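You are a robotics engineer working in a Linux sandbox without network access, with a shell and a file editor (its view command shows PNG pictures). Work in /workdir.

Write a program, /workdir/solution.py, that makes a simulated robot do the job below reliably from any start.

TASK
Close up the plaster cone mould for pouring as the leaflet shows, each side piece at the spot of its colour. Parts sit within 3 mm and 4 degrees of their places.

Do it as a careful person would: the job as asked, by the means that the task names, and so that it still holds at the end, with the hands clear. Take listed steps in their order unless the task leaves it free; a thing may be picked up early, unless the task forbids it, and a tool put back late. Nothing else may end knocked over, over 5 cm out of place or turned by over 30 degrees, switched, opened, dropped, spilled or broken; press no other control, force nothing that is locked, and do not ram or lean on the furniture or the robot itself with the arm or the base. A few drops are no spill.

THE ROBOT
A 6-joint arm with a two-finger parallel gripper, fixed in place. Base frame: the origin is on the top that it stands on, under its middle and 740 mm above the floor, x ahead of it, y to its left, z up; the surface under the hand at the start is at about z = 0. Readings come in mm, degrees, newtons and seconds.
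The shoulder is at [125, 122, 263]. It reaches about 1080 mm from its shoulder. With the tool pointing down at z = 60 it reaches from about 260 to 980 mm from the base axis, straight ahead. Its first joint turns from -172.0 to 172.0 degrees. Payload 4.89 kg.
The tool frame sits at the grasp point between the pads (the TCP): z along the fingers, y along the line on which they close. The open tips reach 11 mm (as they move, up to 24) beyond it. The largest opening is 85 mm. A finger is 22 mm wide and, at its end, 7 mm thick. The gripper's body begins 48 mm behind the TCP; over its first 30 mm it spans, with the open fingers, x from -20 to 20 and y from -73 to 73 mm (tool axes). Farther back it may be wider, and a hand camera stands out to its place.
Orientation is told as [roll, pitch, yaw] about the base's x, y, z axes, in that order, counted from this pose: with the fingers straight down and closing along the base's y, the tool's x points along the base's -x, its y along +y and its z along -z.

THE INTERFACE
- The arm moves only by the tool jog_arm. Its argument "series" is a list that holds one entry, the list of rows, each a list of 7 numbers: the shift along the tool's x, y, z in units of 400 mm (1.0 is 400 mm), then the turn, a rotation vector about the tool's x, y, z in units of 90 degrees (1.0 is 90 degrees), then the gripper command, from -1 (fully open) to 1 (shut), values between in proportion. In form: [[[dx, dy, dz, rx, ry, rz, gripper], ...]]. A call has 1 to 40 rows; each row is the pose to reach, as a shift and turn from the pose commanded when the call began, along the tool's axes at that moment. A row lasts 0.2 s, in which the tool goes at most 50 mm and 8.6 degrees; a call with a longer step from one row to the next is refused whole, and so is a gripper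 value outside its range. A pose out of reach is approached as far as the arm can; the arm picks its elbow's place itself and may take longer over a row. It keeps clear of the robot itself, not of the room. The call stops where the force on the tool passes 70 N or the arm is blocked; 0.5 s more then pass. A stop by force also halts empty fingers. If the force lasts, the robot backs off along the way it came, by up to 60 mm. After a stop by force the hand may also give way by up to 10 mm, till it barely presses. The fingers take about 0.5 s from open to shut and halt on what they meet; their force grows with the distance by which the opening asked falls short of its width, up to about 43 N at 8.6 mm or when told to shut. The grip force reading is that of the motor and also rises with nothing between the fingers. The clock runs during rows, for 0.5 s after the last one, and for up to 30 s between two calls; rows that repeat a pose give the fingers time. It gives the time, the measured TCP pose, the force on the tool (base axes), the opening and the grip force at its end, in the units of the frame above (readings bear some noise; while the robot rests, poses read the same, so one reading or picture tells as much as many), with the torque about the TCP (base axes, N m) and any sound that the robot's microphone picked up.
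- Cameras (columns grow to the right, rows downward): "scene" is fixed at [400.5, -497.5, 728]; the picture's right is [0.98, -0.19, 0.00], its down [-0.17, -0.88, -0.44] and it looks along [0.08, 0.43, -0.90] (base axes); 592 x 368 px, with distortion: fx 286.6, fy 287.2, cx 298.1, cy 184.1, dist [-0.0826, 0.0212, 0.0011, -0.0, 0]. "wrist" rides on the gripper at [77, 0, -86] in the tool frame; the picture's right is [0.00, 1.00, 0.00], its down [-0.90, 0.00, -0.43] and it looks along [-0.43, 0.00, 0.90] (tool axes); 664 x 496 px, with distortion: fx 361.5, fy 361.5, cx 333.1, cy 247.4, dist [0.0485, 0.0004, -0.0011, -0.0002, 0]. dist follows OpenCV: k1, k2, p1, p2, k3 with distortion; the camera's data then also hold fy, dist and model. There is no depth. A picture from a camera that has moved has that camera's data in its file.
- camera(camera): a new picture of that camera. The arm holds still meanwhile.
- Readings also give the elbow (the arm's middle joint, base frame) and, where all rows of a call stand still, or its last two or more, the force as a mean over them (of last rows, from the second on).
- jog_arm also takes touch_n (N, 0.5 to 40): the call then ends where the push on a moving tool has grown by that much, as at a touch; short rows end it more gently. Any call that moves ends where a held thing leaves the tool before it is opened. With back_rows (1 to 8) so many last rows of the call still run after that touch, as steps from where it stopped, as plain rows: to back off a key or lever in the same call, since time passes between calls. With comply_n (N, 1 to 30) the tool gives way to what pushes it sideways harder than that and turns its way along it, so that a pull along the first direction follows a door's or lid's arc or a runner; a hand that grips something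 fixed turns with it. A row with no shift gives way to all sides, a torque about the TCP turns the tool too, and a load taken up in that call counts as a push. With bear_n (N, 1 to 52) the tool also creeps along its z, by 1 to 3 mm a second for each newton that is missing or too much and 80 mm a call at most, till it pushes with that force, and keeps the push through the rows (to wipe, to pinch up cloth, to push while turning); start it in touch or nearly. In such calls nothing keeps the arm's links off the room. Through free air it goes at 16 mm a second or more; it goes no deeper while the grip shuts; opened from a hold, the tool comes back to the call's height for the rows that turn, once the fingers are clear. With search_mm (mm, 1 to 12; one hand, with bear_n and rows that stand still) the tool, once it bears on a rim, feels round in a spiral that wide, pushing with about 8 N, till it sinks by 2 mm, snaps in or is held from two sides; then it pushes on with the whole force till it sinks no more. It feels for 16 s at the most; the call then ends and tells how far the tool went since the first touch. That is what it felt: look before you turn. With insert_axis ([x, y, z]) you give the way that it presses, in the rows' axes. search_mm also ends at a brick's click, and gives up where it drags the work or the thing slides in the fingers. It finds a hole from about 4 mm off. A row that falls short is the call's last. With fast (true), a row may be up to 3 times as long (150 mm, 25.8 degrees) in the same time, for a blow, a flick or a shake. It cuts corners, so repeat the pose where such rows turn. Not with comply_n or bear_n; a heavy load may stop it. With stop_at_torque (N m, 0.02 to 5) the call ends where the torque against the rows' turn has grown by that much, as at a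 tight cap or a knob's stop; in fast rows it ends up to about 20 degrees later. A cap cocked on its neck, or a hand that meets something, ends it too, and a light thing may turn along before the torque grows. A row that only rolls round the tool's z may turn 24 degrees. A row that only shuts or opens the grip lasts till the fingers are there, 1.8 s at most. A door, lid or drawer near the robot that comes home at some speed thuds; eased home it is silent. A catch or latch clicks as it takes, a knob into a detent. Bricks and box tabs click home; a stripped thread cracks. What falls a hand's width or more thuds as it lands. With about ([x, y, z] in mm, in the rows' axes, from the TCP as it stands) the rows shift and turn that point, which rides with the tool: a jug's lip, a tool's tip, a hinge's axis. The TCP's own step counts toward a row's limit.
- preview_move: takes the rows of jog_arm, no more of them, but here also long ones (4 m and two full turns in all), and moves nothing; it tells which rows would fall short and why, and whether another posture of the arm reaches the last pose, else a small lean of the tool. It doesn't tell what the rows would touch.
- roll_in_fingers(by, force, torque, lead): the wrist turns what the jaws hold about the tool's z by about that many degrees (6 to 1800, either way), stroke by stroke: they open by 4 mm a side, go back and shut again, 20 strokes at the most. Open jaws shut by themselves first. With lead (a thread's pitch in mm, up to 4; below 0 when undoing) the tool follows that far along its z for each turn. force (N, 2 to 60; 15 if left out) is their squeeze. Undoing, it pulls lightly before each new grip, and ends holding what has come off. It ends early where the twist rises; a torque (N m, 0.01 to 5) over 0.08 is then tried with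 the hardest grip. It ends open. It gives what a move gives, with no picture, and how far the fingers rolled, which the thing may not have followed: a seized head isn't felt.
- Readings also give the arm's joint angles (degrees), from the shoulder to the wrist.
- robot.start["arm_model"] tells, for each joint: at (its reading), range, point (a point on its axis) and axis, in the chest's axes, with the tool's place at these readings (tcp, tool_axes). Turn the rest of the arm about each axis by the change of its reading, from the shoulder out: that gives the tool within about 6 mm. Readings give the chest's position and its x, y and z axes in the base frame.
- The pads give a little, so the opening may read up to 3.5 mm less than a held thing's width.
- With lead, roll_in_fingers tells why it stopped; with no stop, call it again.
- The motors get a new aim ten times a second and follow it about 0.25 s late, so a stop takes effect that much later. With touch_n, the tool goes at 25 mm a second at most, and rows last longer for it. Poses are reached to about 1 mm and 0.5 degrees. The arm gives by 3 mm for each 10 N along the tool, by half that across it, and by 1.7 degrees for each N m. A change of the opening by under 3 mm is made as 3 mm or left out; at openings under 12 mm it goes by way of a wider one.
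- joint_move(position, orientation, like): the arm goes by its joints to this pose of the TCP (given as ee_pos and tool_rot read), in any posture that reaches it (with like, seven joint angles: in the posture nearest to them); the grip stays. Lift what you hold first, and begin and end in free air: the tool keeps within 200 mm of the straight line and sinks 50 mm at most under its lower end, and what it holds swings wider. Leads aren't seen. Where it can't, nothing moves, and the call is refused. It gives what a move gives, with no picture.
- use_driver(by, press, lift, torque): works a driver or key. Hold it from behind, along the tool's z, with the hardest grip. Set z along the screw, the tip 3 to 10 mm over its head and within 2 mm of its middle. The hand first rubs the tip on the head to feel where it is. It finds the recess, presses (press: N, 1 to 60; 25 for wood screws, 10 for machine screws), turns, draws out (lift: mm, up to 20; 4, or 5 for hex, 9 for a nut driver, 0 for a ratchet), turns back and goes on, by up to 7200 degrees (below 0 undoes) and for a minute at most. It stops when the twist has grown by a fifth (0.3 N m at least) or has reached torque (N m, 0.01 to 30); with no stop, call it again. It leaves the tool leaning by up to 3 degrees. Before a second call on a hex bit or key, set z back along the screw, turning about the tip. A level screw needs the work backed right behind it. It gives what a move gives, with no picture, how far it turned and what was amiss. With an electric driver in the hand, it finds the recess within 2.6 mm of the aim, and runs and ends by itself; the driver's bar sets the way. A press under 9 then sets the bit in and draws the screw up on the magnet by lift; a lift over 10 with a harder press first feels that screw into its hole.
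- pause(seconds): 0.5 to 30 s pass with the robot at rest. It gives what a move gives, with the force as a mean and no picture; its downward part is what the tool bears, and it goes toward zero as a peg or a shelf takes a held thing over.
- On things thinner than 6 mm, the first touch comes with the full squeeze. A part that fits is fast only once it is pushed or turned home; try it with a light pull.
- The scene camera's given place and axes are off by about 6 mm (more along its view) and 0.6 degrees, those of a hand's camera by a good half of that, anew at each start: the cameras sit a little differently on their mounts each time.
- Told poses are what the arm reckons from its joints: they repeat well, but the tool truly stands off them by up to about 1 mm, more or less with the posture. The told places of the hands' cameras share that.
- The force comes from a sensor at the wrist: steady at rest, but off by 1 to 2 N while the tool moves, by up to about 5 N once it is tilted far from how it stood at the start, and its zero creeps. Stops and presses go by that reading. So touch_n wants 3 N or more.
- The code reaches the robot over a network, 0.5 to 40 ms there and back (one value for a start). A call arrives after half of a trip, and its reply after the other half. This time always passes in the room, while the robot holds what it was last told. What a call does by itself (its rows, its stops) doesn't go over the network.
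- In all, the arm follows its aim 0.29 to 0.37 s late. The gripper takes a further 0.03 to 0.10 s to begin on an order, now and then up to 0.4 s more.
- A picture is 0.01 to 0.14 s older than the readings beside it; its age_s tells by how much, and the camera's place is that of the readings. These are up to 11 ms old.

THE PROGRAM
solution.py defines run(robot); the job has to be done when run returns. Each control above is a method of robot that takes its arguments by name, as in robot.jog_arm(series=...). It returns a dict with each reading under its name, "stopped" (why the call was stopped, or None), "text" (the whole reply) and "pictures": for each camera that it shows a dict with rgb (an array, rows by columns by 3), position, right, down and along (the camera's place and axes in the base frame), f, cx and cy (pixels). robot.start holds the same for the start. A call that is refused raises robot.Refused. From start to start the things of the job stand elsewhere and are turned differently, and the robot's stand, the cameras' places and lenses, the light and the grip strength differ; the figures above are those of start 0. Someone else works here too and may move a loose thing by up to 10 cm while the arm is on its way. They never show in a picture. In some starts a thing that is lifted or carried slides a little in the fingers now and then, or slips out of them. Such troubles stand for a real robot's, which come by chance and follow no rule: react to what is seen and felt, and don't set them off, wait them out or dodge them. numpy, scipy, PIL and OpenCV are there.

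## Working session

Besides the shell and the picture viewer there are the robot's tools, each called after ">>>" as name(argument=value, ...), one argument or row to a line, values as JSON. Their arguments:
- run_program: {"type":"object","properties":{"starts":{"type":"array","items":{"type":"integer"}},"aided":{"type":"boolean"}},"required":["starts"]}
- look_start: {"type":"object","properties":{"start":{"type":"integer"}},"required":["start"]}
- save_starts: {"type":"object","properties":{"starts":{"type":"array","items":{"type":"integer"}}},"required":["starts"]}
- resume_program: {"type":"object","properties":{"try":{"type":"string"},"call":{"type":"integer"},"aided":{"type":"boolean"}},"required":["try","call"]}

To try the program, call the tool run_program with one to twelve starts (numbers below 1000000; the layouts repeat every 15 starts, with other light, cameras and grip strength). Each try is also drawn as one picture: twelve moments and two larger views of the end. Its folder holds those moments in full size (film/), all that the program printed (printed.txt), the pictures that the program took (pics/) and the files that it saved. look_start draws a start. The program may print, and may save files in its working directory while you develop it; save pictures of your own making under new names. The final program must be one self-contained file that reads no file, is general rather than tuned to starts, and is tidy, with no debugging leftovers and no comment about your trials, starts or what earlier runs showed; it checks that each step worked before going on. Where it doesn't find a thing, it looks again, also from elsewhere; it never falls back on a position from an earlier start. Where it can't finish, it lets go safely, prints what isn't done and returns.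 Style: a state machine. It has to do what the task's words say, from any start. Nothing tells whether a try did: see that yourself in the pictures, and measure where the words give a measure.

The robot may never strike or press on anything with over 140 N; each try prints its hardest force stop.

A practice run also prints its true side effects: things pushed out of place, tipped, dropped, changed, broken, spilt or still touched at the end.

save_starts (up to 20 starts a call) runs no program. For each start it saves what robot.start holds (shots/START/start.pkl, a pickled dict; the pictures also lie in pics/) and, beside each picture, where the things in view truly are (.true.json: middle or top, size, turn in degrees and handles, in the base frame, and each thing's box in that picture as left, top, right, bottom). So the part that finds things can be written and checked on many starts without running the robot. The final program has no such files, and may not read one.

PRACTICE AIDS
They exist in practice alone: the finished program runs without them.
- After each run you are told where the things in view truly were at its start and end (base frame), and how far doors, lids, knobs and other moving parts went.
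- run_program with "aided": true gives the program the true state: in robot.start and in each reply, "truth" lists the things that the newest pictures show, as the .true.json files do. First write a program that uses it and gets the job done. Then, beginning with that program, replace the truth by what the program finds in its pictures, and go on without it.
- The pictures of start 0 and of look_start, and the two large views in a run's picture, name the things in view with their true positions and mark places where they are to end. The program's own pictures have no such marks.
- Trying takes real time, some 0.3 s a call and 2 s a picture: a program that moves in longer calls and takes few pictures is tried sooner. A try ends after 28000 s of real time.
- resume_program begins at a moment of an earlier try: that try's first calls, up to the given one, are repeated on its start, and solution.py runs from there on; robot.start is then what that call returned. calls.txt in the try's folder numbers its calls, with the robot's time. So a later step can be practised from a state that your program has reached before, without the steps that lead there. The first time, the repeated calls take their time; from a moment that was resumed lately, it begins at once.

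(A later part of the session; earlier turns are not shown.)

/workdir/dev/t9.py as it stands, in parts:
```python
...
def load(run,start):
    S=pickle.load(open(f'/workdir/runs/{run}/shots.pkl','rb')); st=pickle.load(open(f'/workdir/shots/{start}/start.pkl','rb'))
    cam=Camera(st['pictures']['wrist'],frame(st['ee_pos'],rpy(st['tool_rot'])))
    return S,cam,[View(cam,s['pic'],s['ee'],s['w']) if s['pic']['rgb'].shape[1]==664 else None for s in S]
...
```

```bash
cd /workdir && cat src/75_pilot.py src/78_scout.py
```

```text
# ---------------------------------------------------------------- planning the moves

CARRY_HEIGHT = 13                                   # a part is carried low, so that a slip does no harm
LEG = 14                                            # how many poses of a route are run between two looks
Move = collections.namedtuple("Move", "grip opening base target stages")


def hand_at(tool, opening):
    balls = hand_balls(round(min(opening, FULL_OPENING)))
    return np.c_[carry(tool, balls[:, :3]), balls[:, 3]]


def grip_depth(mesh, grip):
    """How far a thing reaches in between the fingers."""
    points = carry(inverse(grip.tool), mesh.surface)
    return tip_reach(grip.width) - points[np.abs(points[:, 0]) < 14, 2].min()


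class Pilot:
    """Plans and makes the moves of the empty hand, and chooses grips."""

    def __init__(self, arm, world):
        self.arm, self.world = arm, world

    def gap(self, tool, opening, things):
        """The least gap between the robot and things; far below zero if the pose is out of reach."""
        links = self.arm.links(tool)
        if links is None:
            return -999.0
        return min(self.world.clearance(hand_at(tool, opening), things),
                   self.world.clearance(links, [t for t in things if t is not self.world.stand]))

    def way_to(self, goal):
        """A path up, over and down to goal that keeps clear of all things, or None."""
        arm, things = self.arm, self.world.besides()
        opening = max(arm.opening, arm.asked_opening)
        least = min(18, *(self.gap(pose, opening, things) - 2 for pose in (arm.tool, goal)))
        for height in (170, 240, 320, 400):
            up, over = (shifted(pose, Z * max(0, height - pose[2, 3])) for pose in (arm.tool, goal))
            path = straight(arm.tool, up) + arm.swept(up, over) + straight(over, goal)
            if all(self.gap(pose, opening, things) >= least for pose in path[::3]):
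                return path
        return None

    def travel(self, goal):
        path = self.way_to(goal)
        if path is None:
            raise Halted("there is no clear way")
        self.arm.follow(path)

    def look_at(self, target, distance, side=None, slope=70):
        """Takes a view of a point, looking towards the bearing side if it can; None if no place allows it."""
        arm, leaflet, poses = self.arm, self.world.leaflet, []
        now = arm.posture_of(arm.tool)
        for azimuth, elevation in itertools.product(range(0, 360, 20), (85, 70, 57, 45, 35)):
            along = heading(azimuth) * math.cos(math.radians(elevation)) - Z * math.sin(math.radians(elevation))
            right, eye = heading(azimuth + 90), target - along * distance
            tool = frame(eye, np.array([right, np.cross(along, right), along]).T) @ inverse(arm.camera.mount)
            if tool[2, 3] < 140 or arm.links(tool) is None:
                continue
            cost = abs(elevation - slope) + tilt_of(tool @ frame(axes=TOOL_DOWN)) / 4
            cost += np.abs(arm.posture_of(tool) - now)[[0, 5]].sum() / 15
            cost += 0 if side is None else abs(wrapped(azimuth - side)) / 2
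            to_leaflet = inverse(leaflet.pose)
            cost += 150 * leaflet.mesh.hides(carry(to_leaflet, eye), carry(to_leaflet, target + disc_grid(70, 35))).mean()
            poses.append((cost, tool))
        for _, tool in sorted(poses, key=lambda pose: pose[0]):
            path = self.gap(tool, FULL_OPENING, self.world.besides()) > 15 and self.way_to(tool)
            if path:
                arm.asked_opening = FULL_OPENING
                arm.follow(path)
                return arm.look()
        return None

    def strain(self, tool):
        """How awkward a pose is; infinite if it is out of reach."""
        if self.arm.links(tool) is None:
            return math.inf
        return angle_between(tool[:3, 2], -Z) + max(0, abs(self.arm.posture_of(tool)[5]) - 145)

    def has_room(self, tool, grip, opening, near, far, margin):
        """Whether the open hand can come to tool along its z, and shut there. It may pass closely
        by the things near, and keeps margin from the things far."""
        shut = hand_at(tool, grip.width)
        if (shut[:, 2] - shut[:, 3]).min() < 2:
            return False
        return all(self.gap(backed(tool, back), opening, near) > 1 and self.gap(backed(tool, back), opening, far) > margin
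                   for back in (0, 10, 22, 40, 70, 100))

    def room_for_leaflet(self):
        """The least shift of the leaflet, back and then along, that takes it clear of the turning
        shoulder without touching other things: its poses on the way, none if it had best stay."""
        world, leaflet = self.world, self.world.leaflet
        ring = np.array([self.arm.shoulder + heading(swing + 90) * HOUSING_OFFSET
                         for swing in np.arange(*POSTURE_LIMITS[:, 0], 3)])
        low = leaflet.mesh.surface[leaflet.mesh.surface[:, 2] < 110][::4]

        def pinch(pose):
            return max(0, 12 + HOUSING_RADIUS - leaflet.mesh.tree.query(carry(inverse(pose), ring))[0].min())

        def is_free(pose):
            return world.clearance(np.c_[carry(pose, low), np.zeros(len(low))], world.besides(leaflet)) > 8

        choices = [(10 * pinch(leaflet.pose) - 15, [])]
        for back, side in itertools.product(range(0, 51, 10), (1, -1)):
            corner = leaflet.pose @ frame(Y * back)
            poses = (corner @ frame(X * side * along) for along in range(10, 91, 10))
            choices += [(10 * pinch(pose) + length((pose - corner)[:3, 3]) + 2 * back, [corner, pose])
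                        for pose in itertools.takewhile(is_free, poses)]
        return min(choices, key=lambda choice: choice[0])[1]

    def seat_goals(self, part):
        return [(self.world.foot, part.seat @ frame(axes=turn(Z * yaw)), part.stages)
                for yaw in range(0, 360, part.period or 15)]

    def parking_goals(self, part, tilt):
        """Poses, so tilted, on free places of the table near the part and the foot."""
        world, mesh = self.world, part.mesh
        places = part.middle * (1, 1, 0) + disc_grid(330, 22)
        relief, outside = Relief(world.besides(part)), world.outside()
        room = sum((relief.highest(places, within) == 0) * 1 for within in range(30, 91, 10))
        reach = length((places - self.arm.shoulder)[:, :2])
        costs = (np.abs(length((places - part.middle)[:, :2]) - 70) + length(places - world.foot.middle) / 2 - 45 * room
                 + 4 * np.maximum(outside(places) + 45, 0) + 2 * np.maximum(np.abs(reach - 540) - 150, 0))
        costs[(room * 10 + 20 < mesh.radius - 10) | (length((places - part.middle)[:, :2]) < 45)] = math.inf
        goals = []
        for _ in range(3):
            place = places[costs.argmin()]
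            costs[length(places - place) < 80] = math.inf
            for yaw, spin in itertools.product(range(0, 360, 20), range(0, part.period if tilt else 0, 90) or [0]):
                axes = turn(Z * yaw) @ turn(X * tilt) @ turn(Z * spin)
                at = (place - axes @ mesh.middle) * (1, 1, 0) - Z * (mesh.corners @ axes[2]).min()
                goals.append((world.stand, frame(at, axes), [Z * CARRY_HEIGHT]))
        return goals

    def moves(self, part, goals, margin, spare, failures):
        """The moves that take a part to one of the goals, the easiest first. The fingers open by
        spare; failures counts how often each grip has come to nothing."""
        world, picks, pairs = self.world, [], []
        seating = goals[0][0] is world.foot
        for grip in part.grips:
            if grip.seats or not seating:
                in_sight = carry(inverse(grip.tool), part.mesh.middle)[0]
                cost = grip.cost + self.strain(part.pose @ grip.tool) - 0.3 * in_sight + 12 * failures[id(grip)]
                if cost < math.inf:
                    picks.append((cost, grip))
        picks = (pick for pick in sorted(picks, key=lambda pick: pick[0])
                 if self.has_room(part.pose @ pick[1].tool, pick[1], pick[1].width + spare,
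                                  [part], world.besides(part), margin))
        for cost, grip in itertools.islice(picks, 150):
            roll = self.arm.posture_of(part.pose @ grip.tool)[5]
            for base, target, stages in goals:
                tool = base.pose @ target @ grip.tool
                if tool[2, 2] < -0.15:
                    total = cost + self.strain(tool) + abs(self.arm.posture_of(tool)[5] - roll) / 20
                    if total < math.inf:
                        pairs.append((total, Move(grip, min(grip.width + spare, FULL_OPENING), base, target, stages)))
        near = [t for t in world.mould if t is not part] if seating else []
        for _, move in sorted(pairs, key=lambda pair: pair[0])[:400]:
            tools = [move.base.pose @ shifted(move.target, stage) @ move.grip.tool for stage in (0, move.stages[0])]
            if all(self.has_room(tool, move.grip, move.grip.width + 12, near, world.besides(part, *near), margin)
                   for tool in tools):
                yield move


class Route:
    """The way of a held part from one pose to another: round things rather than over them, as low
    as they allow, and away from the table's edge."""
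    STEP = 14

    def __init__(self, pilot, part, hold, width, goal):
        self.arm, self.world, self.mesh, self.hold = pilot.arm, pilot.world, part.mesh, hold
        self.start, self.goal = part.pose, goal
        self.ends = carry(self.start, self.mesh.middle), carry(goal, self.mesh.middle)
        self.relief, self.outside = Relief(self.world.besides(part)), self.world.outside()
        body = np.vstack([thinned(self.mesh.corners, 80), thinned(self.mesh.surface, 120)])
        hand = hand_at(inverse(hold), width)
        self.body = len(body)
        self.points = np.vstack([body] + [hand[:, :3]] * 3) - self.mesh.middle
        self.widths, self.depths = (np.concatenate([np.zeros(len(body))] + [hand[:, 3] * part for part in parts])
                                    for parts in ((0.5, 0.85, 1), (1, 0.87, 0.53)))
        change = goal @ inverse(self.start)
        quaternion = Rotation.from_matrix(change[:3, :3]).as_quat()
        yaw = math.degrees(2 * math.atan2(quaternion[2], quaternion[3]))
        self.tipping = rotvec_of(turn(-Z * yaw) @ change[:3, :3])
        first, last = (self.arm.posture_of(pose @ inverse(hold)) for pose in (self.start, goal))
        by_joints = (last[0] - first[0]) - (last[5] - first[5])
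        self.yaw = by_joints + wrapped(yaw - by_joints)

    def pose_over(self, place, margin):
        """The part's lowest safe pose over a place, and how high above the table that is."""
        gone, left = (length((place - end)[:2]) for end in self.ends)
        progress = min(1, max(0, (gone + 1e-3) / (gone + left + 1e-3) - 0.08) / 0.75)
        axes = turn(Z * self.yaw * progress) @ turn(self.tipping * progress) @ self.start[:3, :3]
        points = self.points @ axes.T + place * (1, 1, 0)
        under = self.relief.highest(points, self.widths + min(margin, gone / 3, 3 + left / 3))
        z = (under + self.depths - points[:, 2]).max() + CARRY_HEIGHT
        return frame([*place[:2], z] - axes @ self.mesh.middle, axes), z + points[:self.body, 2].min()

    def passable(self, pose):
        links = self.arm.links(pose @ inverse(self.hold))
        return links is not None and self.world.clearance(links, [self.world.leaflet]) > 0

    def places(self):
        """The cheapest chain of grid places, searched from the goal back to the start."""
        start, goal = (end * (1, 1, 0) for end in self.ends)

        def place_of(cell):
            return goal + self.STEP * np.array([*cell, 0])

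        @functools.lru_cache(maxsize=None)
        def height_at(cell):
            place = place_of(cell)
            if length(place - start) + length(place - goal) > length(goal - start) + 400:
                return None
            pose, height = self.pose_over(place, 14)
            return height if self.passable(pose) else None

        queue, came_from = [(0, 0, (0, 0), (0, 0), 0)], {}
        while queue:
            _, cost, cell, before, height = heapq.heappop(queue)
            if cell in came_from:
                continue
            came_from[cell] = before
            if length(place_of(cell) - start) < self.STEP * 1.2:
                chain = [start]
                while cell != (0, 0):
                    chain.append(place_of(cell))
                    cell = came_from[cell]
                return np.array(chain + [goal])
            for step in itertools.product((-1, 0, 1), repeat=2):
                ahead = cell[0] + step[0], cell[1] + step[1]
                if ahead not in came_from and (level := height_at(ahead)) is not None:
                    place = place_of(ahead)
                    rate = 1 + (level - CARRY_HEIGHT) / 12 + max(0, self.outside(place) + 25) / 20
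                    total = cost + rate * self.STEP * math.hypot(*step) + 2 * abs(level - height)
                    heapq.heappush(queue, (total + length(place - start), total, ahead, cell, level))
        return None

    def poses(self):
        """Closely spaced poses along the way, or None if there is none."""
        chain = self.places()
        if chain is None:
            return None
        for _ in range(3):
            chain[1:-1] = (chain[:-2] + 2 * chain[1:-1] + chain[2:]) / 4
        n = max(3, math.ceil((abs(self.yaw) + length(self.tipping)) / 3 / (len(chain) - 1)))
        places = [a + (b - a) * k / n for a, b in zip(chain, chain[1:]) for k in range(n)] + [chain[-1]]
        poses = [self.pose_over(place, 6)[0] for place in places]
        heights = np.array([carry(pose, self.mesh.middle)[2] for pose in poses])
        lifts = ndimage.maximum_filter1d(heights, 5) - heights
        corners = [self.start] + [shifted(pose, Z * lift) for pose, lift in zip(poses, lifts)] + [self.goal]
        way = [pose for a, b in zip(corners, corners[1:]) for pose in straight(a, b, 6)]
        return way if all(map(self.passable, way)) else None


# ---------------------------------------------------------------- looking for things

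class Scout:
    """Takes the camera over the table to find things."""

    def __init__(self, pilot):
        self.pilot, self.arm, self.world = pilot, pilot.arm, pilot.world
        cells = self.arm.shoulder * (1, 1, 0) + disc_grid(1000, 50)
        self.cells = cells[(cells[:, 0] > -250) & (Relief([self.world.stand]).highest(cells, 65) == 0)]
        self.covered = np.zeros(len(self.cells), bool)
        self.views = []

    def look_round(self, swing):
        """Views to all sides from high over the table."""
        arm, views = self.arm, []
        arm.go(shifted(arm.tool, Z * max(0, 430 - arm.tool[2, 3])))
        for roll in (-90, 0, 90, 165):
            arm.follow(arm.swept(arm.tool, arm.tool_at([swing, 480, 480, 0, 0, roll])))
            views.append(arm.look())
        return views

    def search_in(self, view, wanted, effort):
        """Looks in a view for all that is missing, and harder for the wanted things."""
        world = self.world
        for thing in (world.foot, *world.parts, *world.clutter):
            if not thing.sure:
                world.find(thing, view)
        for thing in wanted:
            if not thing.sure and (effort or not thing.period):
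                world.find(thing, view, 1)
        shown = [view.shows(self.cells + offset, [world.stand, world.leaflet])
                 for offset in (Z * 95, X * 35, X * -35, Y * 35, Y * -35)]
        self.covered |= np.all(shown, axis=0) & (length(self.cells - view.eye) < 680)
        self.views.append(view)

    def sweep(self, wanted, focus, effort=0):
        """Looks the table over, outwards from focus, till the wanted things and all that stands
        between them have been seen."""
        world, cells = self.world, self.cells
        remoteness = length((cells - focus) @ world.leaflet.pose[:3, :3] * (0.55, 1, 0))
        from_leaflet = np.abs(carry(inverse(world.leaflet.pose), cells)[:, :2]) - (210, 96)
        passed = (from_leaflet < 40).all(axis=1) | (remoteness > 620)
        while True:
            left = ~self.covered & ~passed
            if all(thing.sure for thing in wanted):
                left &= (world.outside()(cells) < 70) | (from_leaflet < (150, 0)).all(axis=1)
            if not left.any():
                return all(thing.sure for thing in wanted)
            first = cells[np.where(left, remoteness, math.inf).argmin()]
            passed |= length(cells - first) < 75
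            view = self.pilot.look_at(cells[left & (length(cells - first) < 260)].mean(axis=0), 450)
            if view:
                self.search_in(view, wanted, effort)

    def views_of(self, point, distance, sides, slope=65):
        """Views of a point from several sides, counted from the robot's."""
        outward = bearing(point - self.arm.shoulder)
        views = (self.pilot.look_at(point, distance, outward + side, slope) for side in sides)
        return (view for view in views if view)

    def confirm(self, thing):
        """Fixes the pose of a thing from three sides, and tells whether they all bear it out."""
        seen = self.world.measure(thing, list(self.views_of(thing.middle, 260, (-100, 0, 100))))
        if seen.score > FOUND:
            self.world.put(thing, seen.pose)
        else:
            thing.lose()
        return thing.sure

    def update(self, *excepted):
        """Looks for the things that were seen to have left their places, and forgets those that
        have gone."""
        for thing in self.world.besides(*self.world.mould, *excepted):
            if not thing.sure:
                place = thing.place
                if not any(self.world.find(thing, view, 0, [place]) for view in self.views_of(place, 400, (0, 120), 75)):
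                    thing.lose()

    def hunt(self, thing):
        """Looks for a thing where it was last seen, from several sides, and then all over the table."""
        world = self.world
        if thing.place is not None:
            place = thing.place
            for k, view in enumerate(self.views_of(place, 380, (0, 100, -100, 180, 50), 75)):
                world.review(view, thing)
                for effort in range(2 if k < 2 else 3):
                    if world.find(thing, view, effort, [place]) and (stands_on_table(thing.pose) or self.confirm(thing)):
                        return True
            thing.lose()
        for _ in range(2):
            self.covered[:] = False
            focus = carry(world.leaflet.pose, WORK_AREA) if thing.place is None else thing.place
            if self.sweep([thing], focus, 1) and self.confirm(thing):
                return True
        return False
```

```bash
cd /workdir && cat src/80_job.py dev/wrap.py
```

```text
# ---------------------------------------------------------------- the job

IN_PLACE = (2.3, 3.0)                               # mm and degrees
MOST_TRIES, MOST_TROUBLES = 12, 40
State = enum.Enum("State", "FIND_LEAFLET SURVEY MAKE_ROOM CALIBRATE INSPECT CHOOSE LOCATE PLAN PICK CARRY PLACE "
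                           "RECOVER TIDY DONE")


class Job:
    """The state machine. Each state has a method of its name that does one step, checks it and
    returns the next state; a step that fails raises Halted, which leads to RECOVER."""

    def __init__(self, robot):
        self.arm, self.world = Arm(robot), World()
        self.pilot = Pilot(self.arm, self.world)
        self.scout = Scout(self.pilot)
        self.checkpoint = State.FIND_LEAFLET        # where to go on after a trouble
        self.leaflet_way = []                       # the poses through which the leaflet goes back
        self.part = self.move = None
        self.hold = None                            # the held part's pose in the tool frame
        self.trail = []                             # its poses since it was picked up
        self.tries, self.grips_failed = collections.Counter(), collections.Counter()

    def run(self):
        state, troubles = State.FIND_LEAFLET, 0
        while state is not State.DONE and troubles < MOST_TROUBLES + 5:
            try:
                state = getattr(self, state.name.lower())()
            except Halted as trouble:
                print(f"{state.name.lower()}: {trouble}")
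                troubles += 1
                if troubles >= MOST_TROUBLES:
                    self.checkpoint = State.TIDY
                state = State.RECOVER
        missing = [part.name for part in self.world.parts if not part.seated]
        print(f"Not done: {', '.join(missing)} not in place." if missing else "The mould is closed.")

    @staticmethod
    def give_up(reason):
        print(f"Giving up: {reason}.")
        return State.TIDY

    # ---- getting ready

    def find_leaflet(self):
        swing = self.arm.posture_of(self.arm.tool)[0]
        for more in (0, 40, 80, -30):
            if self.world.find_leaflet(self.scout.look_round(np.clip(swing + more, -105, 120))):
                self.checkpoint = State.SURVEY
                return State.SURVEY
        return self.give_up("the leaflet is not to be seen")

    def survey(self):
        world = self.world
        self.scout.sweep([world.foot, *world.parts], carry(world.leaflet.pose, WORK_AREA))
        return State.MAKE_ROOM

    def make_room(self):
        """Moves the leaflet aside if the arm's shoulder would brush it."""
        way = self.pilot.room_for_leaflet()
        self.tries[self.world.leaflet] += 1
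        if not way or self.tries[self.world.leaflet] > 4:
            return State.CALIBRATE if self.checkpoint is State.SURVEY else State.INSPECT
        self.leaflet_way = self.leaflet_way or [way[0], self.world.leaflet.pose]
        self.move_leaflet(way)
        return self.checkpoint

    def move_leaflet(self, way):
        """Takes the leaflet by its top edge through some poses, just clear of the table."""
        arm, pilot, world, leaflet = self.arm, self.pilot, self.world, self.world.leaflet
        grip = min(leaflet.grips, key=lambda g: g.cost + sum(pilot.strain(p @ g.tool) for p in (leaflet.pose, *way)))
        arm.asked_opening = 60
        pilot.travel(backed(leaflet.pose @ grip.tool, 70))
        if arm.feel(leaflet.pose @ grip.tool, 8, 8):
            arm.set_fingers(grip.squeeze)
            lifted = [shifted(pose, Z * 3) for pose in (leaflet.pose, *way)]
            for pose in (*lifted, way[-1]):
                if not arm.feel(pose @ grip.tool, 20, 6):
                    break
            leaflet.put(levelled(leaflet.mesh, arm.tool @ inverse(grip.tool)))
            arm.set_fingers(60)
        arm.go(backed(arm.tool, 70))
        views = list(self.scout.views_of(leaflet.middle, 480, [30]))
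        seen = world.measure(leaflet, views)
        if seen.score > DOUBTFUL:
            leaflet.put(seen.pose)
        else:
            world.find_leaflet(views + self.scout.look_round(arm.posture_of(arm.tool)[0]))

    def calibrate(self):
        """Finds how the camera sits on the hand from views of the foot from all sides."""
        world, foot = self.world, self.world.foot
        if not foot.sure and not self.scout.hunt(foot):
            return self.give_up("the foot is not to be seen")
        views = [view for side, distance, slope in ((-135, 290, 70), (-45, 260, 60), (45, 330, 75), (135, 270, 62))
                 for view in self.scout.views_of(foot.middle + Z * 12, distance, [side], slope)]
        if min(world.measure(foot, [view]).score for view in views or [self.arm.look()]) < DOUBTFUL:
            foot.sure = False
            raise Halted("the foot is not where it was")
        foot.put(fit(foot.mesh, foot.pose, views, ON_TABLE, (12, *FAR), world.screens(foot), calibrate=True))
        self.checkpoint = State.INSPECT
        return State.CHOOSE

    # ---- one part after the other

    def inspect(self):
        """Checks the foot and the parts on it from two sides. The hoop vouches for the parts within it."""
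        world, foot = self.world, self.world.foot
        if not foot.sure and not self.scout.hunt(foot):
            return self.give_up("the foot is not to be seen")
        views = list(self.scout.views_of(carry(foot.pose, world.shape_of(foot).middle + Z * 15), 280, (-70, 70), 62))
        seen = world.measure(foot, views)
        if seen.score < DOUBTFUL:
            foot.sure = False
            raise Halted("the foot is not where it was")
        world.put(foot, seen.pose)
        for part in world.mould[:0:-1]:
            spun = foot.pose @ part.seat @ frame(axes=turn(Z * bearing((inverse(foot.pose) @ part.pose)[:3, 0])))
            seen = world.measure(part, views, FAR[2:], SETTLED, spun)
            if seen.share > 0.3:
                part.put(seen.pose)
                part.sure = seen.score > DOUBTFUL
                part.seated = seen.score > FOUND and (world.error_of(part) < IN_PLACE).all()
            if part.seated and part.name == "hoop":
                break
        world.review(views[-1])
        return State.CHOOSE

    def choose(self):
        self.part = next((part for part in self.world.parts if not part.seated), None)
        return State.LOCATE if self.part else State.TIDY

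    def locate(self):
        part, scout = self.part, self.scout
        if part.sure and stands_on_table(part.pose):
            for view in scout.views_of(part.middle, 340, [0], 75):
                self.world.review(view)
        elif part.sure:
            scout.confirm(part)
        if not part.sure and not scout.hunt(part):
            return self.give_up(f"the {part.name} is not to be seen")
        scout.update(part)
        part.seated = (self.world.error_of(part) < IN_PLACE).all()
        return State.CHOOSE if part.seated else State.PLAN

    def plan(self):
        """Chooses a move to the part's place or, if no grip allows that, to a better pose on the table."""
        part, pilot = self.part, self.pilot
        self.tries[part] += 1
        if self.tries[part] > MOST_TRIES:
            return self.give_up(f"the {part.name} does not get into its place")
        if not part.period:
            part.put(unspun(part.pose))
        seats = [pilot.seat_goals(part)]
        parkings = [pilot.parking_goals(part, tilt) for tilt in (0, 70, 90) if tilt < max(1, tilt_of(part.pose) - 30)]
        for choices, margin, spare in ((seats, 10, 18), (seats, 3, 18), (parkings, 10, 18), (parkings, 3, 18),
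                                       (seats, 1.5, 10), (parkings, 1.5, 10)):
            for goals in choices:
                for move in itertools.islice(pilot.moves(part, goals, margin, spare, self.grips_failed), 4):
                    if self.route(move, inverse(move.grip.tool)):
                        self.move = move
                        return State.PICK
        print(f"plan: no way is found to take the {part.name}")
        self.tries[part] += 3
        part.sure = False
        return State.MAKE_ROOM

    def route(self, move, hold):
        goal = move.base.pose @ shifted(move.target, move.stages[0])
        return Route(self.pilot, self.part, hold, move.grip.width, goal).poses()

    def pick(self):
        """Closes in on the part with two looks on the way, and grips it."""
        arm, world, part, grip = self.arm, self.world, self.part, self.move.grip
        depth, planned = grip_depth(part.mesh, grip), part.middle
        self.grips_failed[id(grip)] += 1
        arm.asked_opening = self.move.opening
        for back, go in ((depth + 75, self.pilot.travel), (depth + 10, arm.go)):
            go(backed(part.pose @ grip.tool, back))
            view = arm.look()
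            seen = world.measure(part, [view])
            if seen.score < DOUBTFUL or length(carry(seen.pose, part.mesh.middle) - planned) > 8:
                part.sure = False
                raise Halted(f"the {part.name} is not where it was")
            part.put(seen.pose)
            if world.review(view, part):
                return State.PLAN
        if not arm.feel(part.pose @ grip.tool, 6, 8):
            raise Halted(f"the fingers met something on their way to the {part.name}")
        arm.settle(part.pose @ grip.tool, 0.6)
        self.hold, self.trail = inverse(arm.tool) @ part.pose, [part.pose]
        arm.set_fingers(grip.squeeze)
        self.watch()
        self.grips_failed[id(grip)] -= 1
        return State.CARRY

    def watch(self):
        """Takes a view of the held part and renews its pose in the hand. Halts if the hold has failed."""
        arm, part = self.arm, self.part
        view, sightings = arm.look(), []
        part.put(view.tool @ self.hold)
        for slide, swing in ((0, 0), (7, 0), (14, 0), (4, 10), (4, -10), (22, 0), (8, 22), (8, -22)):
            guess = view.tool @ frame(Z * slide, turn(Y * swing)) @ self.hold
            seen = self.world.measure(part, [view], FAR, LOOSE, guess)
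            sightings.append(seen._replace(score=seen.score - 0.05 * bool(sightings)))
            if sightings[-1].score > SEEN_IN_HAND or sightings[0].share < 0.15:
                break
        best = max(sightings, key=lambda seen: seen.score)
        if sightings[0].share >= 0.15:
            part.sure = best.score > DOUBTFUL
            if not part.sure:
                raise Halted(f"the {part.name} has left the hand")
            part.put(best.pose)
            self.hold = inverse(view.tool) @ part.pose
        if not -4.5 < arm.opening - self.move.grip.width < 4:
            raise Halted(f"the {part.name} is not gripped well")
        return view

    def has_slid(self):
        off = self.hold @ self.move.grip.tool
        return off[2, 3] > 0.4 * grip_depth(self.part.mesh, self.move.grip) or length(rotvec_of(off)) > 10

    def carry(self):
        """Carries the part in short legs, and looks after each at it and at what lies ahead."""
        arm, part = self.arm, self.part
        way = self.route(self.move, self.hold)
        if way is None:
            raise Halted(f"there is no way for the {part.name}")
        for leg in np.split(np.array(way), range(5, len(way) - 3, LEG)):
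            self.trail += list(leg)
            tools = list(leg @ inverse(self.hold))
            arm.follow(straight(arm.tool, tools[0]) + tools[1:], 16)
            view = self.watch()
            if self.has_slid() and self.world.is_over_bare_table(part, part.pose):
                raise Halted(f"the {part.name} has slid in the fingers")
            if self.world.review(view, part):
                return State.CARRY
        return State.PLACE

    def tool_for(self, offset):
        return self.move.base.pose @ shifted(self.move.target, offset) @ inverse(self.hold)

    def approach(self, stage):
        """Goes to a stage, and renews the poses of the held part and of the mould from one and the same view."""
        world, foot = self.world, self.world.foot
        if not self.arm.feel(self.tool_for(stage), 10, 8):
            raise Halted(f"the {self.part.name} met something on its way in")
        view = self.watch()
        if self.move.base is foot:
            seen = world.measure(foot, [view], FAR[2:], STEADY)
            if seen.score < DOUBTFUL:
                foot.sure = False
                raise Halted("the foot is not where it was")
            world.put(foot, seen.pose)

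    def place(self):
        """Brings the part in by its stages and down till it rests, and lets go of it."""
        arm, part, move = self.arm, self.part, self.move
        seating = move.base is self.world.foot
        for stage in move.stages[:-1]:
            self.approach(stage)
            self.trail.append(part.pose)
        for nudge in (0 * X, 0 * X, X, -X, Y, -Y):
            self.approach(move.stages[-1])
            self.trail.append(part.pose)
            above = move.stages[-1] + nudge
            arm.settle(self.tool_for(above))
            arm.feel(self.tool_for(above * (1, 1, 0) - Z * (3 if seating else 12)), 6, 3)
            self.watch()
            if not seating or (inverse(move.base.pose @ move.target) @ part.pose)[2, 3] < 1.8:
                self.let_go()
                part.seated = seating
                return State.INSPECT if seating else State.LOCATE
        raise Halted(f"the {part.name} does not go home")

    def let_go(self):
        arm = self.arm
        arm.set_fingers(max(arm.opening, self.move.grip.width) + 12)
        self.hold = None
        self.draw_back(grip_depth(self.part.mesh, self.move.grip) + 25)

    def draw_back(self, distance):
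        """Draws the hand back along the fingers or, where the arm can't do that, upwards."""
        arm = self.arm
        goals = (backed(arm.tool, distance), shifted(arm.tool, Z * distance))
        arm.go(next((goal for goal in goals if arm.links(goal) is not None), goals[1]), 15)

    # ---- troubles and the end

    def recover(self):
        """Sets down what is still held, and takes the hand clear."""
        arm, part = self.arm, self.part
        if self.hold is None:
            arm.set_fingers(max(arm.asked_opening, arm.opening, 30))
            self.draw_back(60 * (arm.tool[2, 3] < 330))
            return self.checkpoint
        if arm.opening > arm.asked_opening + 1 or part.sure:
            self.set_down()
        part.put(arm.tool @ self.hold)
        part.sure = False
        self.let_go()
        return self.checkpoint

    def set_down(self):
        """Lowers the held part: into its place if it is almost there, else onto the bare table,
        back along the way that it came."""
        arm, world, part = self.arm, self.world, self.part
        trail, self.trail = self.trail, []
        if not (world.error_of(part) < (6, 6)).all():
            while trail and not world.is_over_bare_table(part, arm.tool @ self.hold):
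                arm.go(trail[-3:][0] @ inverse(self.hold), 16)
                del trail[-3:]
        lowest = min(carry(arm.tool @ self.hold, part.mesh.corners)[:, 2].min(), arm.tool[2, 3] - 20)
        arm.feel(shifted(arm.tool, -Z * (lowest + 3)), 5)

    def tidy(self):
        """Puts the leaflet back and lifts the hand clear."""
        arm, way = self.arm, self.leaflet_way
        self.checkpoint = State.TIDY
        for _ in range(3):
            if way and length((way[-1] - self.world.leaflet.pose)[:2, 3]) > 12:
                self.move_leaflet(way)
        arm.go(shifted(arm.tool, Z * max(0, 330 - arm.tool[2, 3])))
        return State.DONE


def run(robot):
    Job(robot).run()


# ================= dev wrapper
import pickle, time, traceback
_TN={'foot':'mould foot','tip insert':'mould tip insert','red piece':'red spotted mould piece','blue piece':'blue spotted mould piece','yellow piece':'yellow spotted mould piece','green piece':'green spotted mould piece','hoop':'mould hoop','cover':'mould cover','funnel':'pouring funnel','leaflet':'leaflet','block':'drilled block'}
_final_run=run
def run(robot):
    np.set_printoptions(suppress=True,linewidth=200,precision=1)
    F=open('log.txt','w',buffering=1); S={'n':0,'t':0,'truth':{},'force':None}; shots={}
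    def L(*a): print(f"[{S['n']:3d} {S['t']:5.0f}s]",*a,file=F)
    class Proxy:
        start=robot.start
        def jog_arm(s,**k):
            r=robot.jog_arm(**k); S['n']+=1; S['t']=r['t']; S['force']=r['wrist_force']
            if r['stopped']: L('   stop:',r['stopped'][:70],np.array(r['ee_pos']),np.array(r['wrist_force']))
            elif 'short' in r['text'] or 'sound' in r['text']: L('   text:',r['text'][-200:].replace('\n',' ; '))
            return r
        def camera(s,**k):
            r=robot.camera(**k); S['n']+=1
            for t in r.get('truth') or []: S['truth'][t['name']]=t
            p=r['pictures']['wrist']
            shots[S['n']]=dict(pic={k:v for k,v in p.items() if k!='rgb'},ee=job.arm.tool[:3,3].copy(),w=job.arm.opening,truth=r.get('truth'),
                mount=job.arm.camera.mount.copy(),white=job.arm.camera.white.copy(),hold=job.hold,part=job.part and job.part.name,
                poses=[(t.pose,t.sure,getattr(t,'seated',False)) for t in job.world.things])
            return r
    job=Job(Proxy()); W=job.world
    def d(p): return f'{p[:3,3]} {rotvec_of(p)}'
    def tr(t):
        x=S['truth'].get(_TN.get(t.name)); return f" true {x['centre']} {x['yaw']} {x.get('tilt')}" if x else ''
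    def desc(t): return f'{t.name} {t.middle} yaw {bearing(t.pose[:3,0]):.1f} tilt {tilt_of(t.pose):.1f}'+tr(t) if t.pose is not None else f'{t.name} none'
    def hook(cls,name,after,before=None):
        f=cls.__dict__[name] if isinstance(cls,type) else globals()[name]
        def g(*a,**k):
            b=before(*a,**k) if before else None
            try: r=f(*a,**k)
            except Halted as e:
                if not getattr(e,'logged',0): L('  HALT in',name,':',e); e.logged=1
                raise
            if after: after(r,b,*a,**k)
            return r
        if isinstance(cls,type): setattr(cls,name,g)
        else: globals()[name]=g
    for st in State:
        if st.name!='DONE': hook(Job,st.name.lower(),None,lambda j,st=st:L(st.name,j.part.name if j.part else '',f'cpu {time.process_time():.0f}'))
    hook(World,'search',lambda r,b,w,t,v,e,h=():r.score>.4 and L(f'   search {t.name} e{e} {r.score:.2f} {carry(r.pose,t.mesh.middle)} tilt {tilt_of(r.pose):.0f}',tr(t)))
    hook(World,'review',lambda r,b,w,v,*x:[L('   review:',desc(t),t.sure) for t,(p,s) in zip(w.things,b) if t.pose is not p or t.sure!=s],lambda w,*a:[(t.pose,t.sure) for t in w.things])
    hook(World,'find_leaflet',lambda r,b,w,v:L('   leaflet',r,desc(w.leaflet)))
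    hook(Pilot,'look_at',lambda r,b,p,t,*a:L('   look_at',t,a[:1],'NONE' if r is None else job.arm.posture_of(r.tool).round()))
    hook(Job,'move_leaflet',lambda r,b,j,g:L('   slid',desc(W.leaflet),'goal',g[-1][:3,3]))
    hook(Job,'calibrate',lambda r,b,j:(L('   mount',d(inverse(j.arm.camera.told_mount)@j.arm.camera.mount)),[L('      ',desc(t)) for t in W.things if t.pose is None or 'cone' in t.name]))
    M={'all':[]}
    def ms(r,b,w,t,v,*a):
        M['all'].append(r)
        import sys
        caller=sys._getframe(2).f_code.co_name
        if caller in('watch','review','approach'): return
        off=f' off {d(inverse(W.foot.pose@t.seat)@r.pose)}' if getattr(t,'seated',0) else ''
        L(f'   measure {t.name} n{len(v)} {r.score:.2f} sh {r.share:.2f} moved {carry(r.pose,t.mesh.middle)-t.middle}{off}',tr(t))
    hook(World,'measure',ms)
    hook(Job,'plan',lambda r,b,j:L('   move',j.move.base.name,desc(j.part),'pick',j.arm.posture_of(j.part.pose@j.move.grip.tool).round(),'put',j.arm.posture_of(j.move.base.pose@j.move.target@j.move.grip.tool).round(),'open',round(j.move.opening),'cost',j.move.grip.cost))
    _w=Job.watch
    def watch(j):
        M['all']=[]
        try: return _w(j)
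        finally: L(f"   watch {'/'.join(f'{m.score:.2f}' for m in M['all'])} sh {M['all'][0].share:.2f} w {j.arm.opening:.1f} hold {d(j.hold@j.move.grip.tool)} low {carry(j.part.pose,j.part.mesh.corners)[:,2].min():.1f} at {j.part.middle}",tr(j.part),'Fz',S['force'][2])
    Job.watch=watch
    hook(Job,'approach',lambda r,b,j,st:L(f"   align {M['all'][-1].score:.2f} sh {M['all'][-1].share:.2f} foot moved {d(inverse(b)@W.foot.pose)} part off {d(inverse(j.move.base.pose@j.move.target)@j.part.pose)}"),lambda j,st:W.foot.pose)
    hook(Job,'let_go',None,lambda j:L(f"   let go, off {d(inverse(j.move.base.pose@j.move.target)@j.part.pose)}"))
    Job.give_up=staticmethod(lambda r,f=Job.give_up:(L('GIVE UP',r),f(r))[1])
    try: job.run()
    except BaseException: L(traceback.format_exc()); raise
    finally:
        L('END',f'cpu {time.process_time():.0f}'); pickle.dump(dict(shots=shots,start={k:robot.start[k] for k in ('ee_pos','tool_rot','pictures')}),open('shots.pkl','wb')); F.close()
```

```bash
cd /workdir && ls runs | tail -8 && cat dev/rv.py dev/lib.py && head -40 runs/018_start3/log.txt | cut -c1-260
```

```text
015_start118
015_start119
016_start0
017_start0
018_start1
018_start12
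018_start13
018_start3
"""replay helpers: python rv.py <run> idx... -> img/z.png with the believed poses drawn"""
from lib import *
from PIL import Image
np.set_printoptions(suppress=True,linewidth=200,precision=1)
class Run:
    def __init__(s,run):
        s.dir=run if run.startswith('/') else glob.glob(f'/workdir/runs/{run}*')[0]
        D=pickle.load(open(s.dir+'/shots.pkl','rb')); s.shots=D['shots']; st=D['start']
        s.cam=Camera(st['pictures']['wrist'],frame(st['ee_pos'],rpy(st['tool_rot']))); s.W=World()
        s.files=sorted(glob.glob(s.dir+'/pics/*_wrist.png'))
    def view(s,n):
        x=s.shots[n]; p=dict(x['pic']); p['rgb']=np.array(Image.open(s.files[1+sorted(s.shots).index(n)]).convert('RGB'))
        s.cam.mount=x['mount'].copy(); s.cam.white=x['white'].copy()
        return View(s.cam,p,x['ee'],x['w'])
    def world(s,n):
        for t,(p,sure,seated) in zip(s.W.things,s.shots[n]['poses']):
            t.pose=p; t.sure=sure
            if p is not None: t.place=t.middle
            if isinstance(t,Part): t.seated=seated
        return s.W
    def thing(s,name): return next(t for t in s.W.things if t.name.startswith(name))
    def picture(s,n,scale=1,plain=False):
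        v=s.view(n); W=s.world(n); x=s.shots[n]
        if x['hold'] is not None: s.thing(x['part']).put(v.tool@x['hold'])
        im=cv2.resize((255*(v.rgb[:,:,::-1]/255.)**.75).astype(np.uint8),None,fx=scale,fy=scale,interpolation=cv2.INTER_CUBIC)
        for k,t in enumerate([] if plain else W.besides(W.stand)):
            o=Outline(v,t.mesh,t.pose,[u for u in W.besides(t) if u.sure])
            for u in (o.pixels+.5)*scale-.5: cv2.circle(im,(int(u[0]*8),int(u[1]*8)),5,[(255,0,255),(0,255,0),(255,255,0),(0,128,255)][k%4] if t.sure else (0,0,255),-1,cv2.LINE_AA,3)
        cv2.putText(im,f"{n} {x['part']}",(5,20),0,.6,(0,255,255),2)
        return im
if __name__=='__main__':
    r=Run(sys.argv[1]); plain='-p' in sys.argv; idx=[int(a) for a in sys.argv[2:] if a!='-p']
    idx=[min(r.shots,key=lambda k:abs(k-n)) for n in idx]
    cv2.imwrite('/workdir/dev/img/z.png',grid([r.picture(n,1 if len(idx)>1 else 2,plain) for n in idx],1 if len(idx)==1 else 2 if len(idx)<5 else 3))
import glob,pickle,sys,time,json
for _f in sorted(glob.glob('/workdir/src/*.py')): exec(compile(open(_f).read(),_f,'exec'))
def rpy(r): return Rotation.from_euler('xyz',r,degrees=True).as_matrix()@np.diag([-1.,1,-1])
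def draw(view,items,scale=2,others=()):
    im=cv2.resize((255*(view.rgb[:,:,::-1]/255.)**.75).astype(np.uint8),None,fx=scale,fy=scale,interpolation=cv2.INTER_CUBIC)
    for k,(m,p) in enumerate(items):
        o=Outline(view,m,p,others)
        for u in (o.pixels+.5)*scale-.5: cv2.circle(im,(int(u[0]*8),int(u[1]*8)),8,[(255,0,255),(0,255,0),(255,255,0),(0,128,255)][k%4],-1,cv2.LINE_AA,3)
    return im
def grid(t,cols):
    t=list(t)
    while len(t)%cols: t.append(t[0]*0)
    return np.vstack([np.hstack(t[i:i+cols]) for i in range(0,len(t),cols)])
[  0     0s] FIND_LEAFLET  cpu 1
[  9    15s]    leaflet True leaflet [-19.4 434.8 132.8] yaw 96.0 tilt 0.0
[  9    15s] SURVEY  cpu 2
[ 11    18s]    look_at [331.5 453.    0. ] (450,) [ 46. 571. 307.   5.   1. 166.]
[ 11    18s]    search foot e0 0.83 [284.4 298.2  17.9] tilt 0  true [284.0, 296.0, 18.0] -84.0 0
[ 11    18s]    search tip insert e0 0.87 [415.8 544.8  12. ] tilt 0  true [416.0, 544.0, 12.0] 46.0 0
[ 11    18s]    search blue piece e0 0.80 [310.9 505.4  47.5] tilt 0  true [310.0, 505.0, 48.0] -27.0 0
[ 11    18s]    search yellow piece e0 0.84 [196.  570.6  47.5] tilt 0  true [194.0, 570.0, 48.0] -92.0 0
[ 11    18s]    search cover e0 0.65 [256.1 759.4  17.9] tilt 0  true [255.0, 760.0, 18.0] -51.0 0
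[ 11    18s]    search funnel e0 0.92 [439.4 463.3  30.9] tilt 0  true [440.0, 462.0, 31.0] -173.0 0
[ 11    18s]    search block e0 0.72 [384.8 670.1  16. ] tilt 0  true [385.0, 670.0, 16.0] 90.0 0
[ 13    30s]    look_at [358.4 155.8   0. ] (450,) [  6. 373. 307.   5.   2. 166.]
[ 13    30s]    search red piece e0 0.79 [320.1 124.4  47.5] tilt 0  true [319.0, 124.0, 48.0] -137.0 0
[ 13    30s]    search green piece e0 0.82 [450.4 241.9  47.6] tilt 0  true [450.0, 242.0, 48.0] 16.0 0
[ 13    30s]    search hoop e0 0.69 [256.8 -18.6   9.1] tilt 0  true [256.0, -19.0, 9.0] 155.0 0
[ 15    38s]    look_at [272.4 741.6   0. ] (450,) [ 65. 820. 306.   5.   1. 165.]
[ 15    38s]    search plaster cone e0 0.98 [-38.7 771.3  48.6] tilt 0 
[ 16    41s]    text: 's body; short by 18.0 mm and 1.0 degrees) ; joints allow a turn about the tool's z of: [10.0, -340.0] ; chest position: [-0.1, -0.1, 263.0] ; chest axes: [[1.0, 0.0, 0.0], [0.0, 1.0, 0.0], [0.0, 0.0, 1.0]]
[ 16    41s]   HALT in look_at : the arm fell short of its goal
[ 16    41s] RECOVER  cpu 15
[ 18    43s]    text: 's body; short by 12.0 mm and 0.0 degrees) ; joints allow a turn about the tool's z of: [10.0, -340.0] ; chest position: [-0.1, -0.1, 263.0] ; chest axes: [[1.0, 0.0, 0.0], [0.0, 1.0, 0.0], [0.0, 0.0, 1.0]]
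[ 18    43s]   HALT in recover : the arm fell short of its goal
[ 18    43s] RECOVER  cpu 15
[ 20    46s]    text: 's body; short by 13.0 mm and 0.0 degrees) ; joints allow a turn about the tool's z of: [10.0, -340.0] ; chest position: [-0.1, -0.1, 263.0] ; chest axes: [[1.0, 0.0, 0.0], [0.0, 1.0, 0.0], [0.0, 0.0, 1.0]]
[ 20    46s]   HALT in recover : the arm fell short of its goal
[ 20    46s] RECOVER  cpu 15
[ 22    48s]    text: 's body; short by 13.0 mm and 0.0 degrees) ; joints allow a turn about the tool's z of: [10.0, -340.0] ; chest position: [-0.1, -0.1, 263.0] ; chest axes: [[1.0, 0.0, 0.0], [0.0, 1.0, 0.0], [0.0, 0.0, 1.0]]
[ 22    48s]   HALT in recover : the arm fell short of its goal
[ 22    48s] RECOVER  cpu 15
[ 24    50s]    text: 's body; short by 13.0 mm and 0.0 degrees) ; joints allow a turn about the tool's z of: [10.0, -340.0] ; chest position: [-0.1, -0.1, 263.0] ; chest axes: [[1.0, 0.0, 0.0], [0.0, 1.0, 0.0], [0.0, 0.0, 1.0]]
[ 24    50s]   HALT in recover : the arm fell short of its goal
[ 24    50s] RECOVER  cpu 15
[ 26    52s]    text: 's body; short by 13.0 mm and 0.0 degrees) ; joints allow a turn about the tool's z of: [10.0, -340.0] ; chest position: [-0.1, -0.1, 263.0] ; chest axes: [[1.0, 0.0, 0.0], [0.0, 1.0, 0.0], [0.0, 0.0, 1.0]]
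[ 26    52s]   HALT in recover : the arm fell short of its goal
[ 26    52s] RECOVER  cpu 15
[ 28    54s]    text: 's body; short by 13.0 mm and 0.0 degrees) ; joints allow a turn about the tool's z of: [10.0, -340.0] ; chest position: [-0.1, -0.1, 263.0] ; chest axes: [[1.0, 0.0, 0.0], [0.0, 1.0, 0.0], [0.0, 0.0, 1.0]]
[ 28    54s]   HALT in recover : the arm fell short of its goal
[ 28    54s] RECOVER  cpu 15
[ 30    56s]    text: 's body; short by 13.0 mm and 0.0 degrees) ; joints allow a turn about the tool's z of: [10.0, -340.0] ; chest position: [-0.1, -0.1, 263.0] ; chest axes: [[1.0, 0.0, 0.0], [0.0, 1.0, 0.0], [0.0, 0.0, 1.0]]
[ 30    56s]   HALT in recover : the arm fell short of its goal
```

```bash
cd /workdir && sed -n 1,30p runs/018_start3/calls.txt | cut -c1-300; ls runs/018_start3; python - <<'E'
import pickle
s=pickle.load(open('shots/0/start.pkl','rb'))
print(s['arm_model']); print(s.keys())
E
```

```text
1 2.0 s jog_arm
2 5.9 s jog_arm
3 6.0 s camera
4 9.1 s jog_arm
5 9.1 s camera
6 12.2 s jog_arm
7 12.2 s camera
8 15.0 s jog_arm
9 15.0 s camera
10 17.9 s jog_arm
11 17.9 s camera
12 29.5 s jog_arm
13 29.6 s camera
14 37.6 s jog_arm
15 37.6 s camera
16 41.1 s jog_arm
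17 42.4 s jog_arm
18 43.3 s jog_arm
19 44.6 s jog_arm
20 45.5 s jog_arm
21 46.8 s jog_arm
22 47.7 s jog_arm
23 48.9 s jog_arm
24 49.8 s jog_arm
25 51.1 s jog_arm
26 52.0 s jog_arm
27 53.3 s jog_arm
28 54.2 s jog_arm
29 55.5 s jog_arm
30 56.3 s jog_arm
calls.txt
film
film.png
log.txt
pics
printed.txt
shots.pkl
solution.py
{'at': [-28.27, 6.84, 0.0, 98.89, 105.71, 90.0, -28.28], 'range': [[-170.0, 170.0], [-95.0, 112.0], [0.0, 0.0], [2.0, 164.0], [-66.0, 273.0], [-170.0, 170.0], [-175.0, 175.0]], 'point': [[60.0, 0.0, 0.0], [125.4, 121.5, 0.0], [125.4, 121.5, 0.0], [107.9, -17.8, 422.0], [440.2, -196.5, 315.8], [500.4, -84.7, 315.8], [588.4, -132.0, 215.7]], 'axis': [[0.0, 0.0, 1.0], [0.4736, 0.8807, 0.0], [0.0, 0.0, 0.0], [0.4736, 0.8807, 0.0], [-0.4736, -0.8807, 0.0], [-0.8807, 0.4736, 0.0003], [-0.0003, 0.0001, -1.0]], 'slides': [False, False, False, False, False, False, False], 'tcp': [588.4, -132.0, 73.7], 'tool_axes': [[-1.0, -0.0002, 0.0003], [-0.0002, 1.0, 0.0001], [-0.0003, 0.0001, -1.0]]}
dict_keys(['stopped', 'text', 't', 'ee_pos', 'tool_rot', 'wrist_force', 'torque', 'grip_width', 'grip_force', 'joint angles', 'elbow', 'chest position', 'chest axes', 'pictures', 'arm_model'])
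```

```bash
cd /workdir && cp solution.py /tmp/sol_dev_backup.py && cat dev/job5.py | head -30; cat src/*.py > solution.py; cat >> solution.py <<'E'

def run(robot):
    np.set_printoptions(suppress=True,linewidth=200,precision=1)
    print(robot.start['text'])
    print({k:v for k,v in robot.start.items() if k not in ('text','pictures','arm_model')})
    r=robot.preview_move(series=[[[0,0,-0.05,0,0,0,-1],[0,0,-0.1,0,0,0,-1],[0,0,-0.2,0,0,0,-1],[0,0,-0.4,0,0,0,-1],[0.1,0,0,0,0,0,-1],[-0.1,0,0,0,0,0,-1]]])
    print(r['text']); print(r.keys())
    r=robot.preview_move(series=[[[0,0,0.05,0,0,0,-1]]])
    print(r['text']); print({k:v for k,v in r.items() if k not in ('text','pictures','arm_model')})
E
```

```text
import pickle
def run(robot):
    shots=[]; arm=Arm(robot); truth={t['name']:t for t in robot.start['truth']}
    def shot(tag):
        r=robot.camera(camera='wrist')
        for t in r['truth']: truth[t['name']]=t
        shots.append(dict(pic=r['pictures']['wrist'],ee=arm.tool[:3,3].copy(),w=arm.opening,truth=r['truth'],tag=tag))
    def to(goal): arm.follow(arm.swept(arm.tool,goal)); arm.go(goal)
    arm.go(frame([*arm.tool[:2,3],430],arm.tool[:3,:3]))
    s=arm.posture_of(arm.tool)[0]
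    for roll in (-90,0,90,170):
        to(arm.tool_at([s,480,480,0,0,roll])); shot('A')
    L=truth.get('leaflet'); b=bearing(np.array(L['centre'])-arm.shoulder)
    for db,r,az,el,d in ((-18,800,0,75,480),(-35,620,-20,85,450),(-35,520,-90,70,450),(-65,400,-60,65,450),(-80,360,-90,55,520),(0,800,40,65,480)):
        t=arm.shoulder*[1,1,0]+heading(b+db)*r; a=b+db+az
        al=heading(a)*math.cos(math.radians(el))-Z*math.sin(math.radians(el)); right=heading(a+90)
        g=frame(t-al*d,np.array([right,np.cross(al,right),al]).T)@inverse(arm.camera.mount)
        if arm.balls(g,85) is None: continue
        to(g); shot('B')
    pickle.dump(dict(shots=shots,start={k:robot.start[k] for k in ('ee_pos','tool_rot','pictures')}),open('survey.pkl','wb'))
```

>>> resume_program(
  try="018_start3",
  call=16,
)

```text
start 3: the program ran to its end; ended at 41 s after 2 calls; force stops 0; side effects: none; picture: runs/019_start3/film.png
truly, at the start (base frame, mm): mould foot middle [284.0, 296.0, 18.0], turned -84.0 degrees; mould tip insert middle [416.0, 544.0, 12.0], turned 46.0 degrees; red spotted mould piece middle [319.0, 124.0, 48.0], turned -137.0 degrees; blue spotted mould piece middle [310.0, 505.0, 48.0], turned -27.0 degrees; yellow spotted mould piece middle [194.0, 570.0, 48.0], turned -92.0 degrees; green spotted mould piece middle [450.0, 242.0, 48.0], turned 16.0 degrees; mould hoop middle [256.0, -19.0, 9.0], turned 155.0 degrees; mould cover middle [255.0, 760.0, 18.0], turned -51.0 degrees; pouring funnel middle [440.0, 462.0, 31.0], turned -173.0 degrees; leaflet middle [-20.0, 434.0, 133.0], turned 96.0 degrees; drilled block middle [385.0, 670.0, 16.0], turned 90.0 degrees
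truly, at the end (base frame, mm): mould foot middle [284.0, 296.0, 18.0], turned -84.0 degrees; red spotted mould piece middle [319.0, 124.0, 48.0], turned -137.0 degrees; blue spotted mould piece middle [310.0, 505.0, 48.0], turned -27.0 degrees; yellow spotted mould piece middle [194.0, 570.0, 48.0], turned -92.0 degrees; green spotted mould piece middle [450.0, 242.0, 48.0], turned 16.0 degrees; mould hoop middle [256.0, -19.0, 9.0], turned 155.0 degrees; mould cover middle [255.0, 760.0, 18.0], turned -51.0 degrees; pouring funnel middle [440.0, 462.0, 31.0], turned -173.0 degrees; leaflet middle [-20.0, 434.0, 133.0], turned 96.0 degrees
t: 41.1
ee_pos: [215.3, 369.2, 326.7]
tool_rot: [-0.4, 5.7, -118.4]
wrist_force: [0.8, 0.4, -0.3]
torque: [-0.07, 0.11, 0.0]
grip_width: 85.2
grip_force: 0.1
joint angles: [46.5, -16.9, 0.0, 123.4, 111.9, 88.2, 164.9]
elbow: [-30.2, -84.9, 670.0]
out of reach, approached as far as the arm can: row 13 (row 13: the arm would meet the robot's body; short by 18.0 mm and 1.0 degrees)
joints allow a turn about the tool's z of: [10.0, -340.0]
chest position: [-0.1, -0.1, 263.0]
chest axes: [[1.0, 0.0, 0.0], [0.0, 1.0, 0.0], [0.0, 0.0, 1.0]]
{'stopped': None, 't': 41.1, 'ee_pos': [215.3, 369.2, 326.7], 'tool_rot': [-0.4, 5.7, -118.4], 'wrist_force': [0.8, 0.4, -0.3], 'torque': [-0.07, 0.11, 0.0], 'grip_width': 85.2, 'grip_force': 0.1, 'joint angles': [46.5, -16.9, 0.0, 123.4, 111.9, 88.2, 164.9], 'elbow': [-30.2, -84.9, 670.0], 'out of reach, approached as far as the arm can': "row 13 (row 13: the arm would meet the robot's body; short by 18.0 mm and 1.0 degrees)", "joints allow a turn about the tool's z of": [10.0, -340.0], 'chest position': [-0.1, -0.1, 263.0], 'chest axes': [[1.0, 0.0, 0.0], [0.0, 1.0, 0.0], [0.0, 0.0, 1.0]]}
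would fall short: row 1, 2, 3, 4, 5, 6 (row 1: the arm would meet the robot's body; short by 20.0 mm and 0.0 degrees; no clear posture reaches the last pose from here; it does with the tool turned by [-14.0, -4.0, -1.0] degrees about the base axes)
dict_keys(['stopped', 'text', 'would fall short', 'pictures'])
every row is in reach
{'stopped': None, 'every row is in reach': ''}
```

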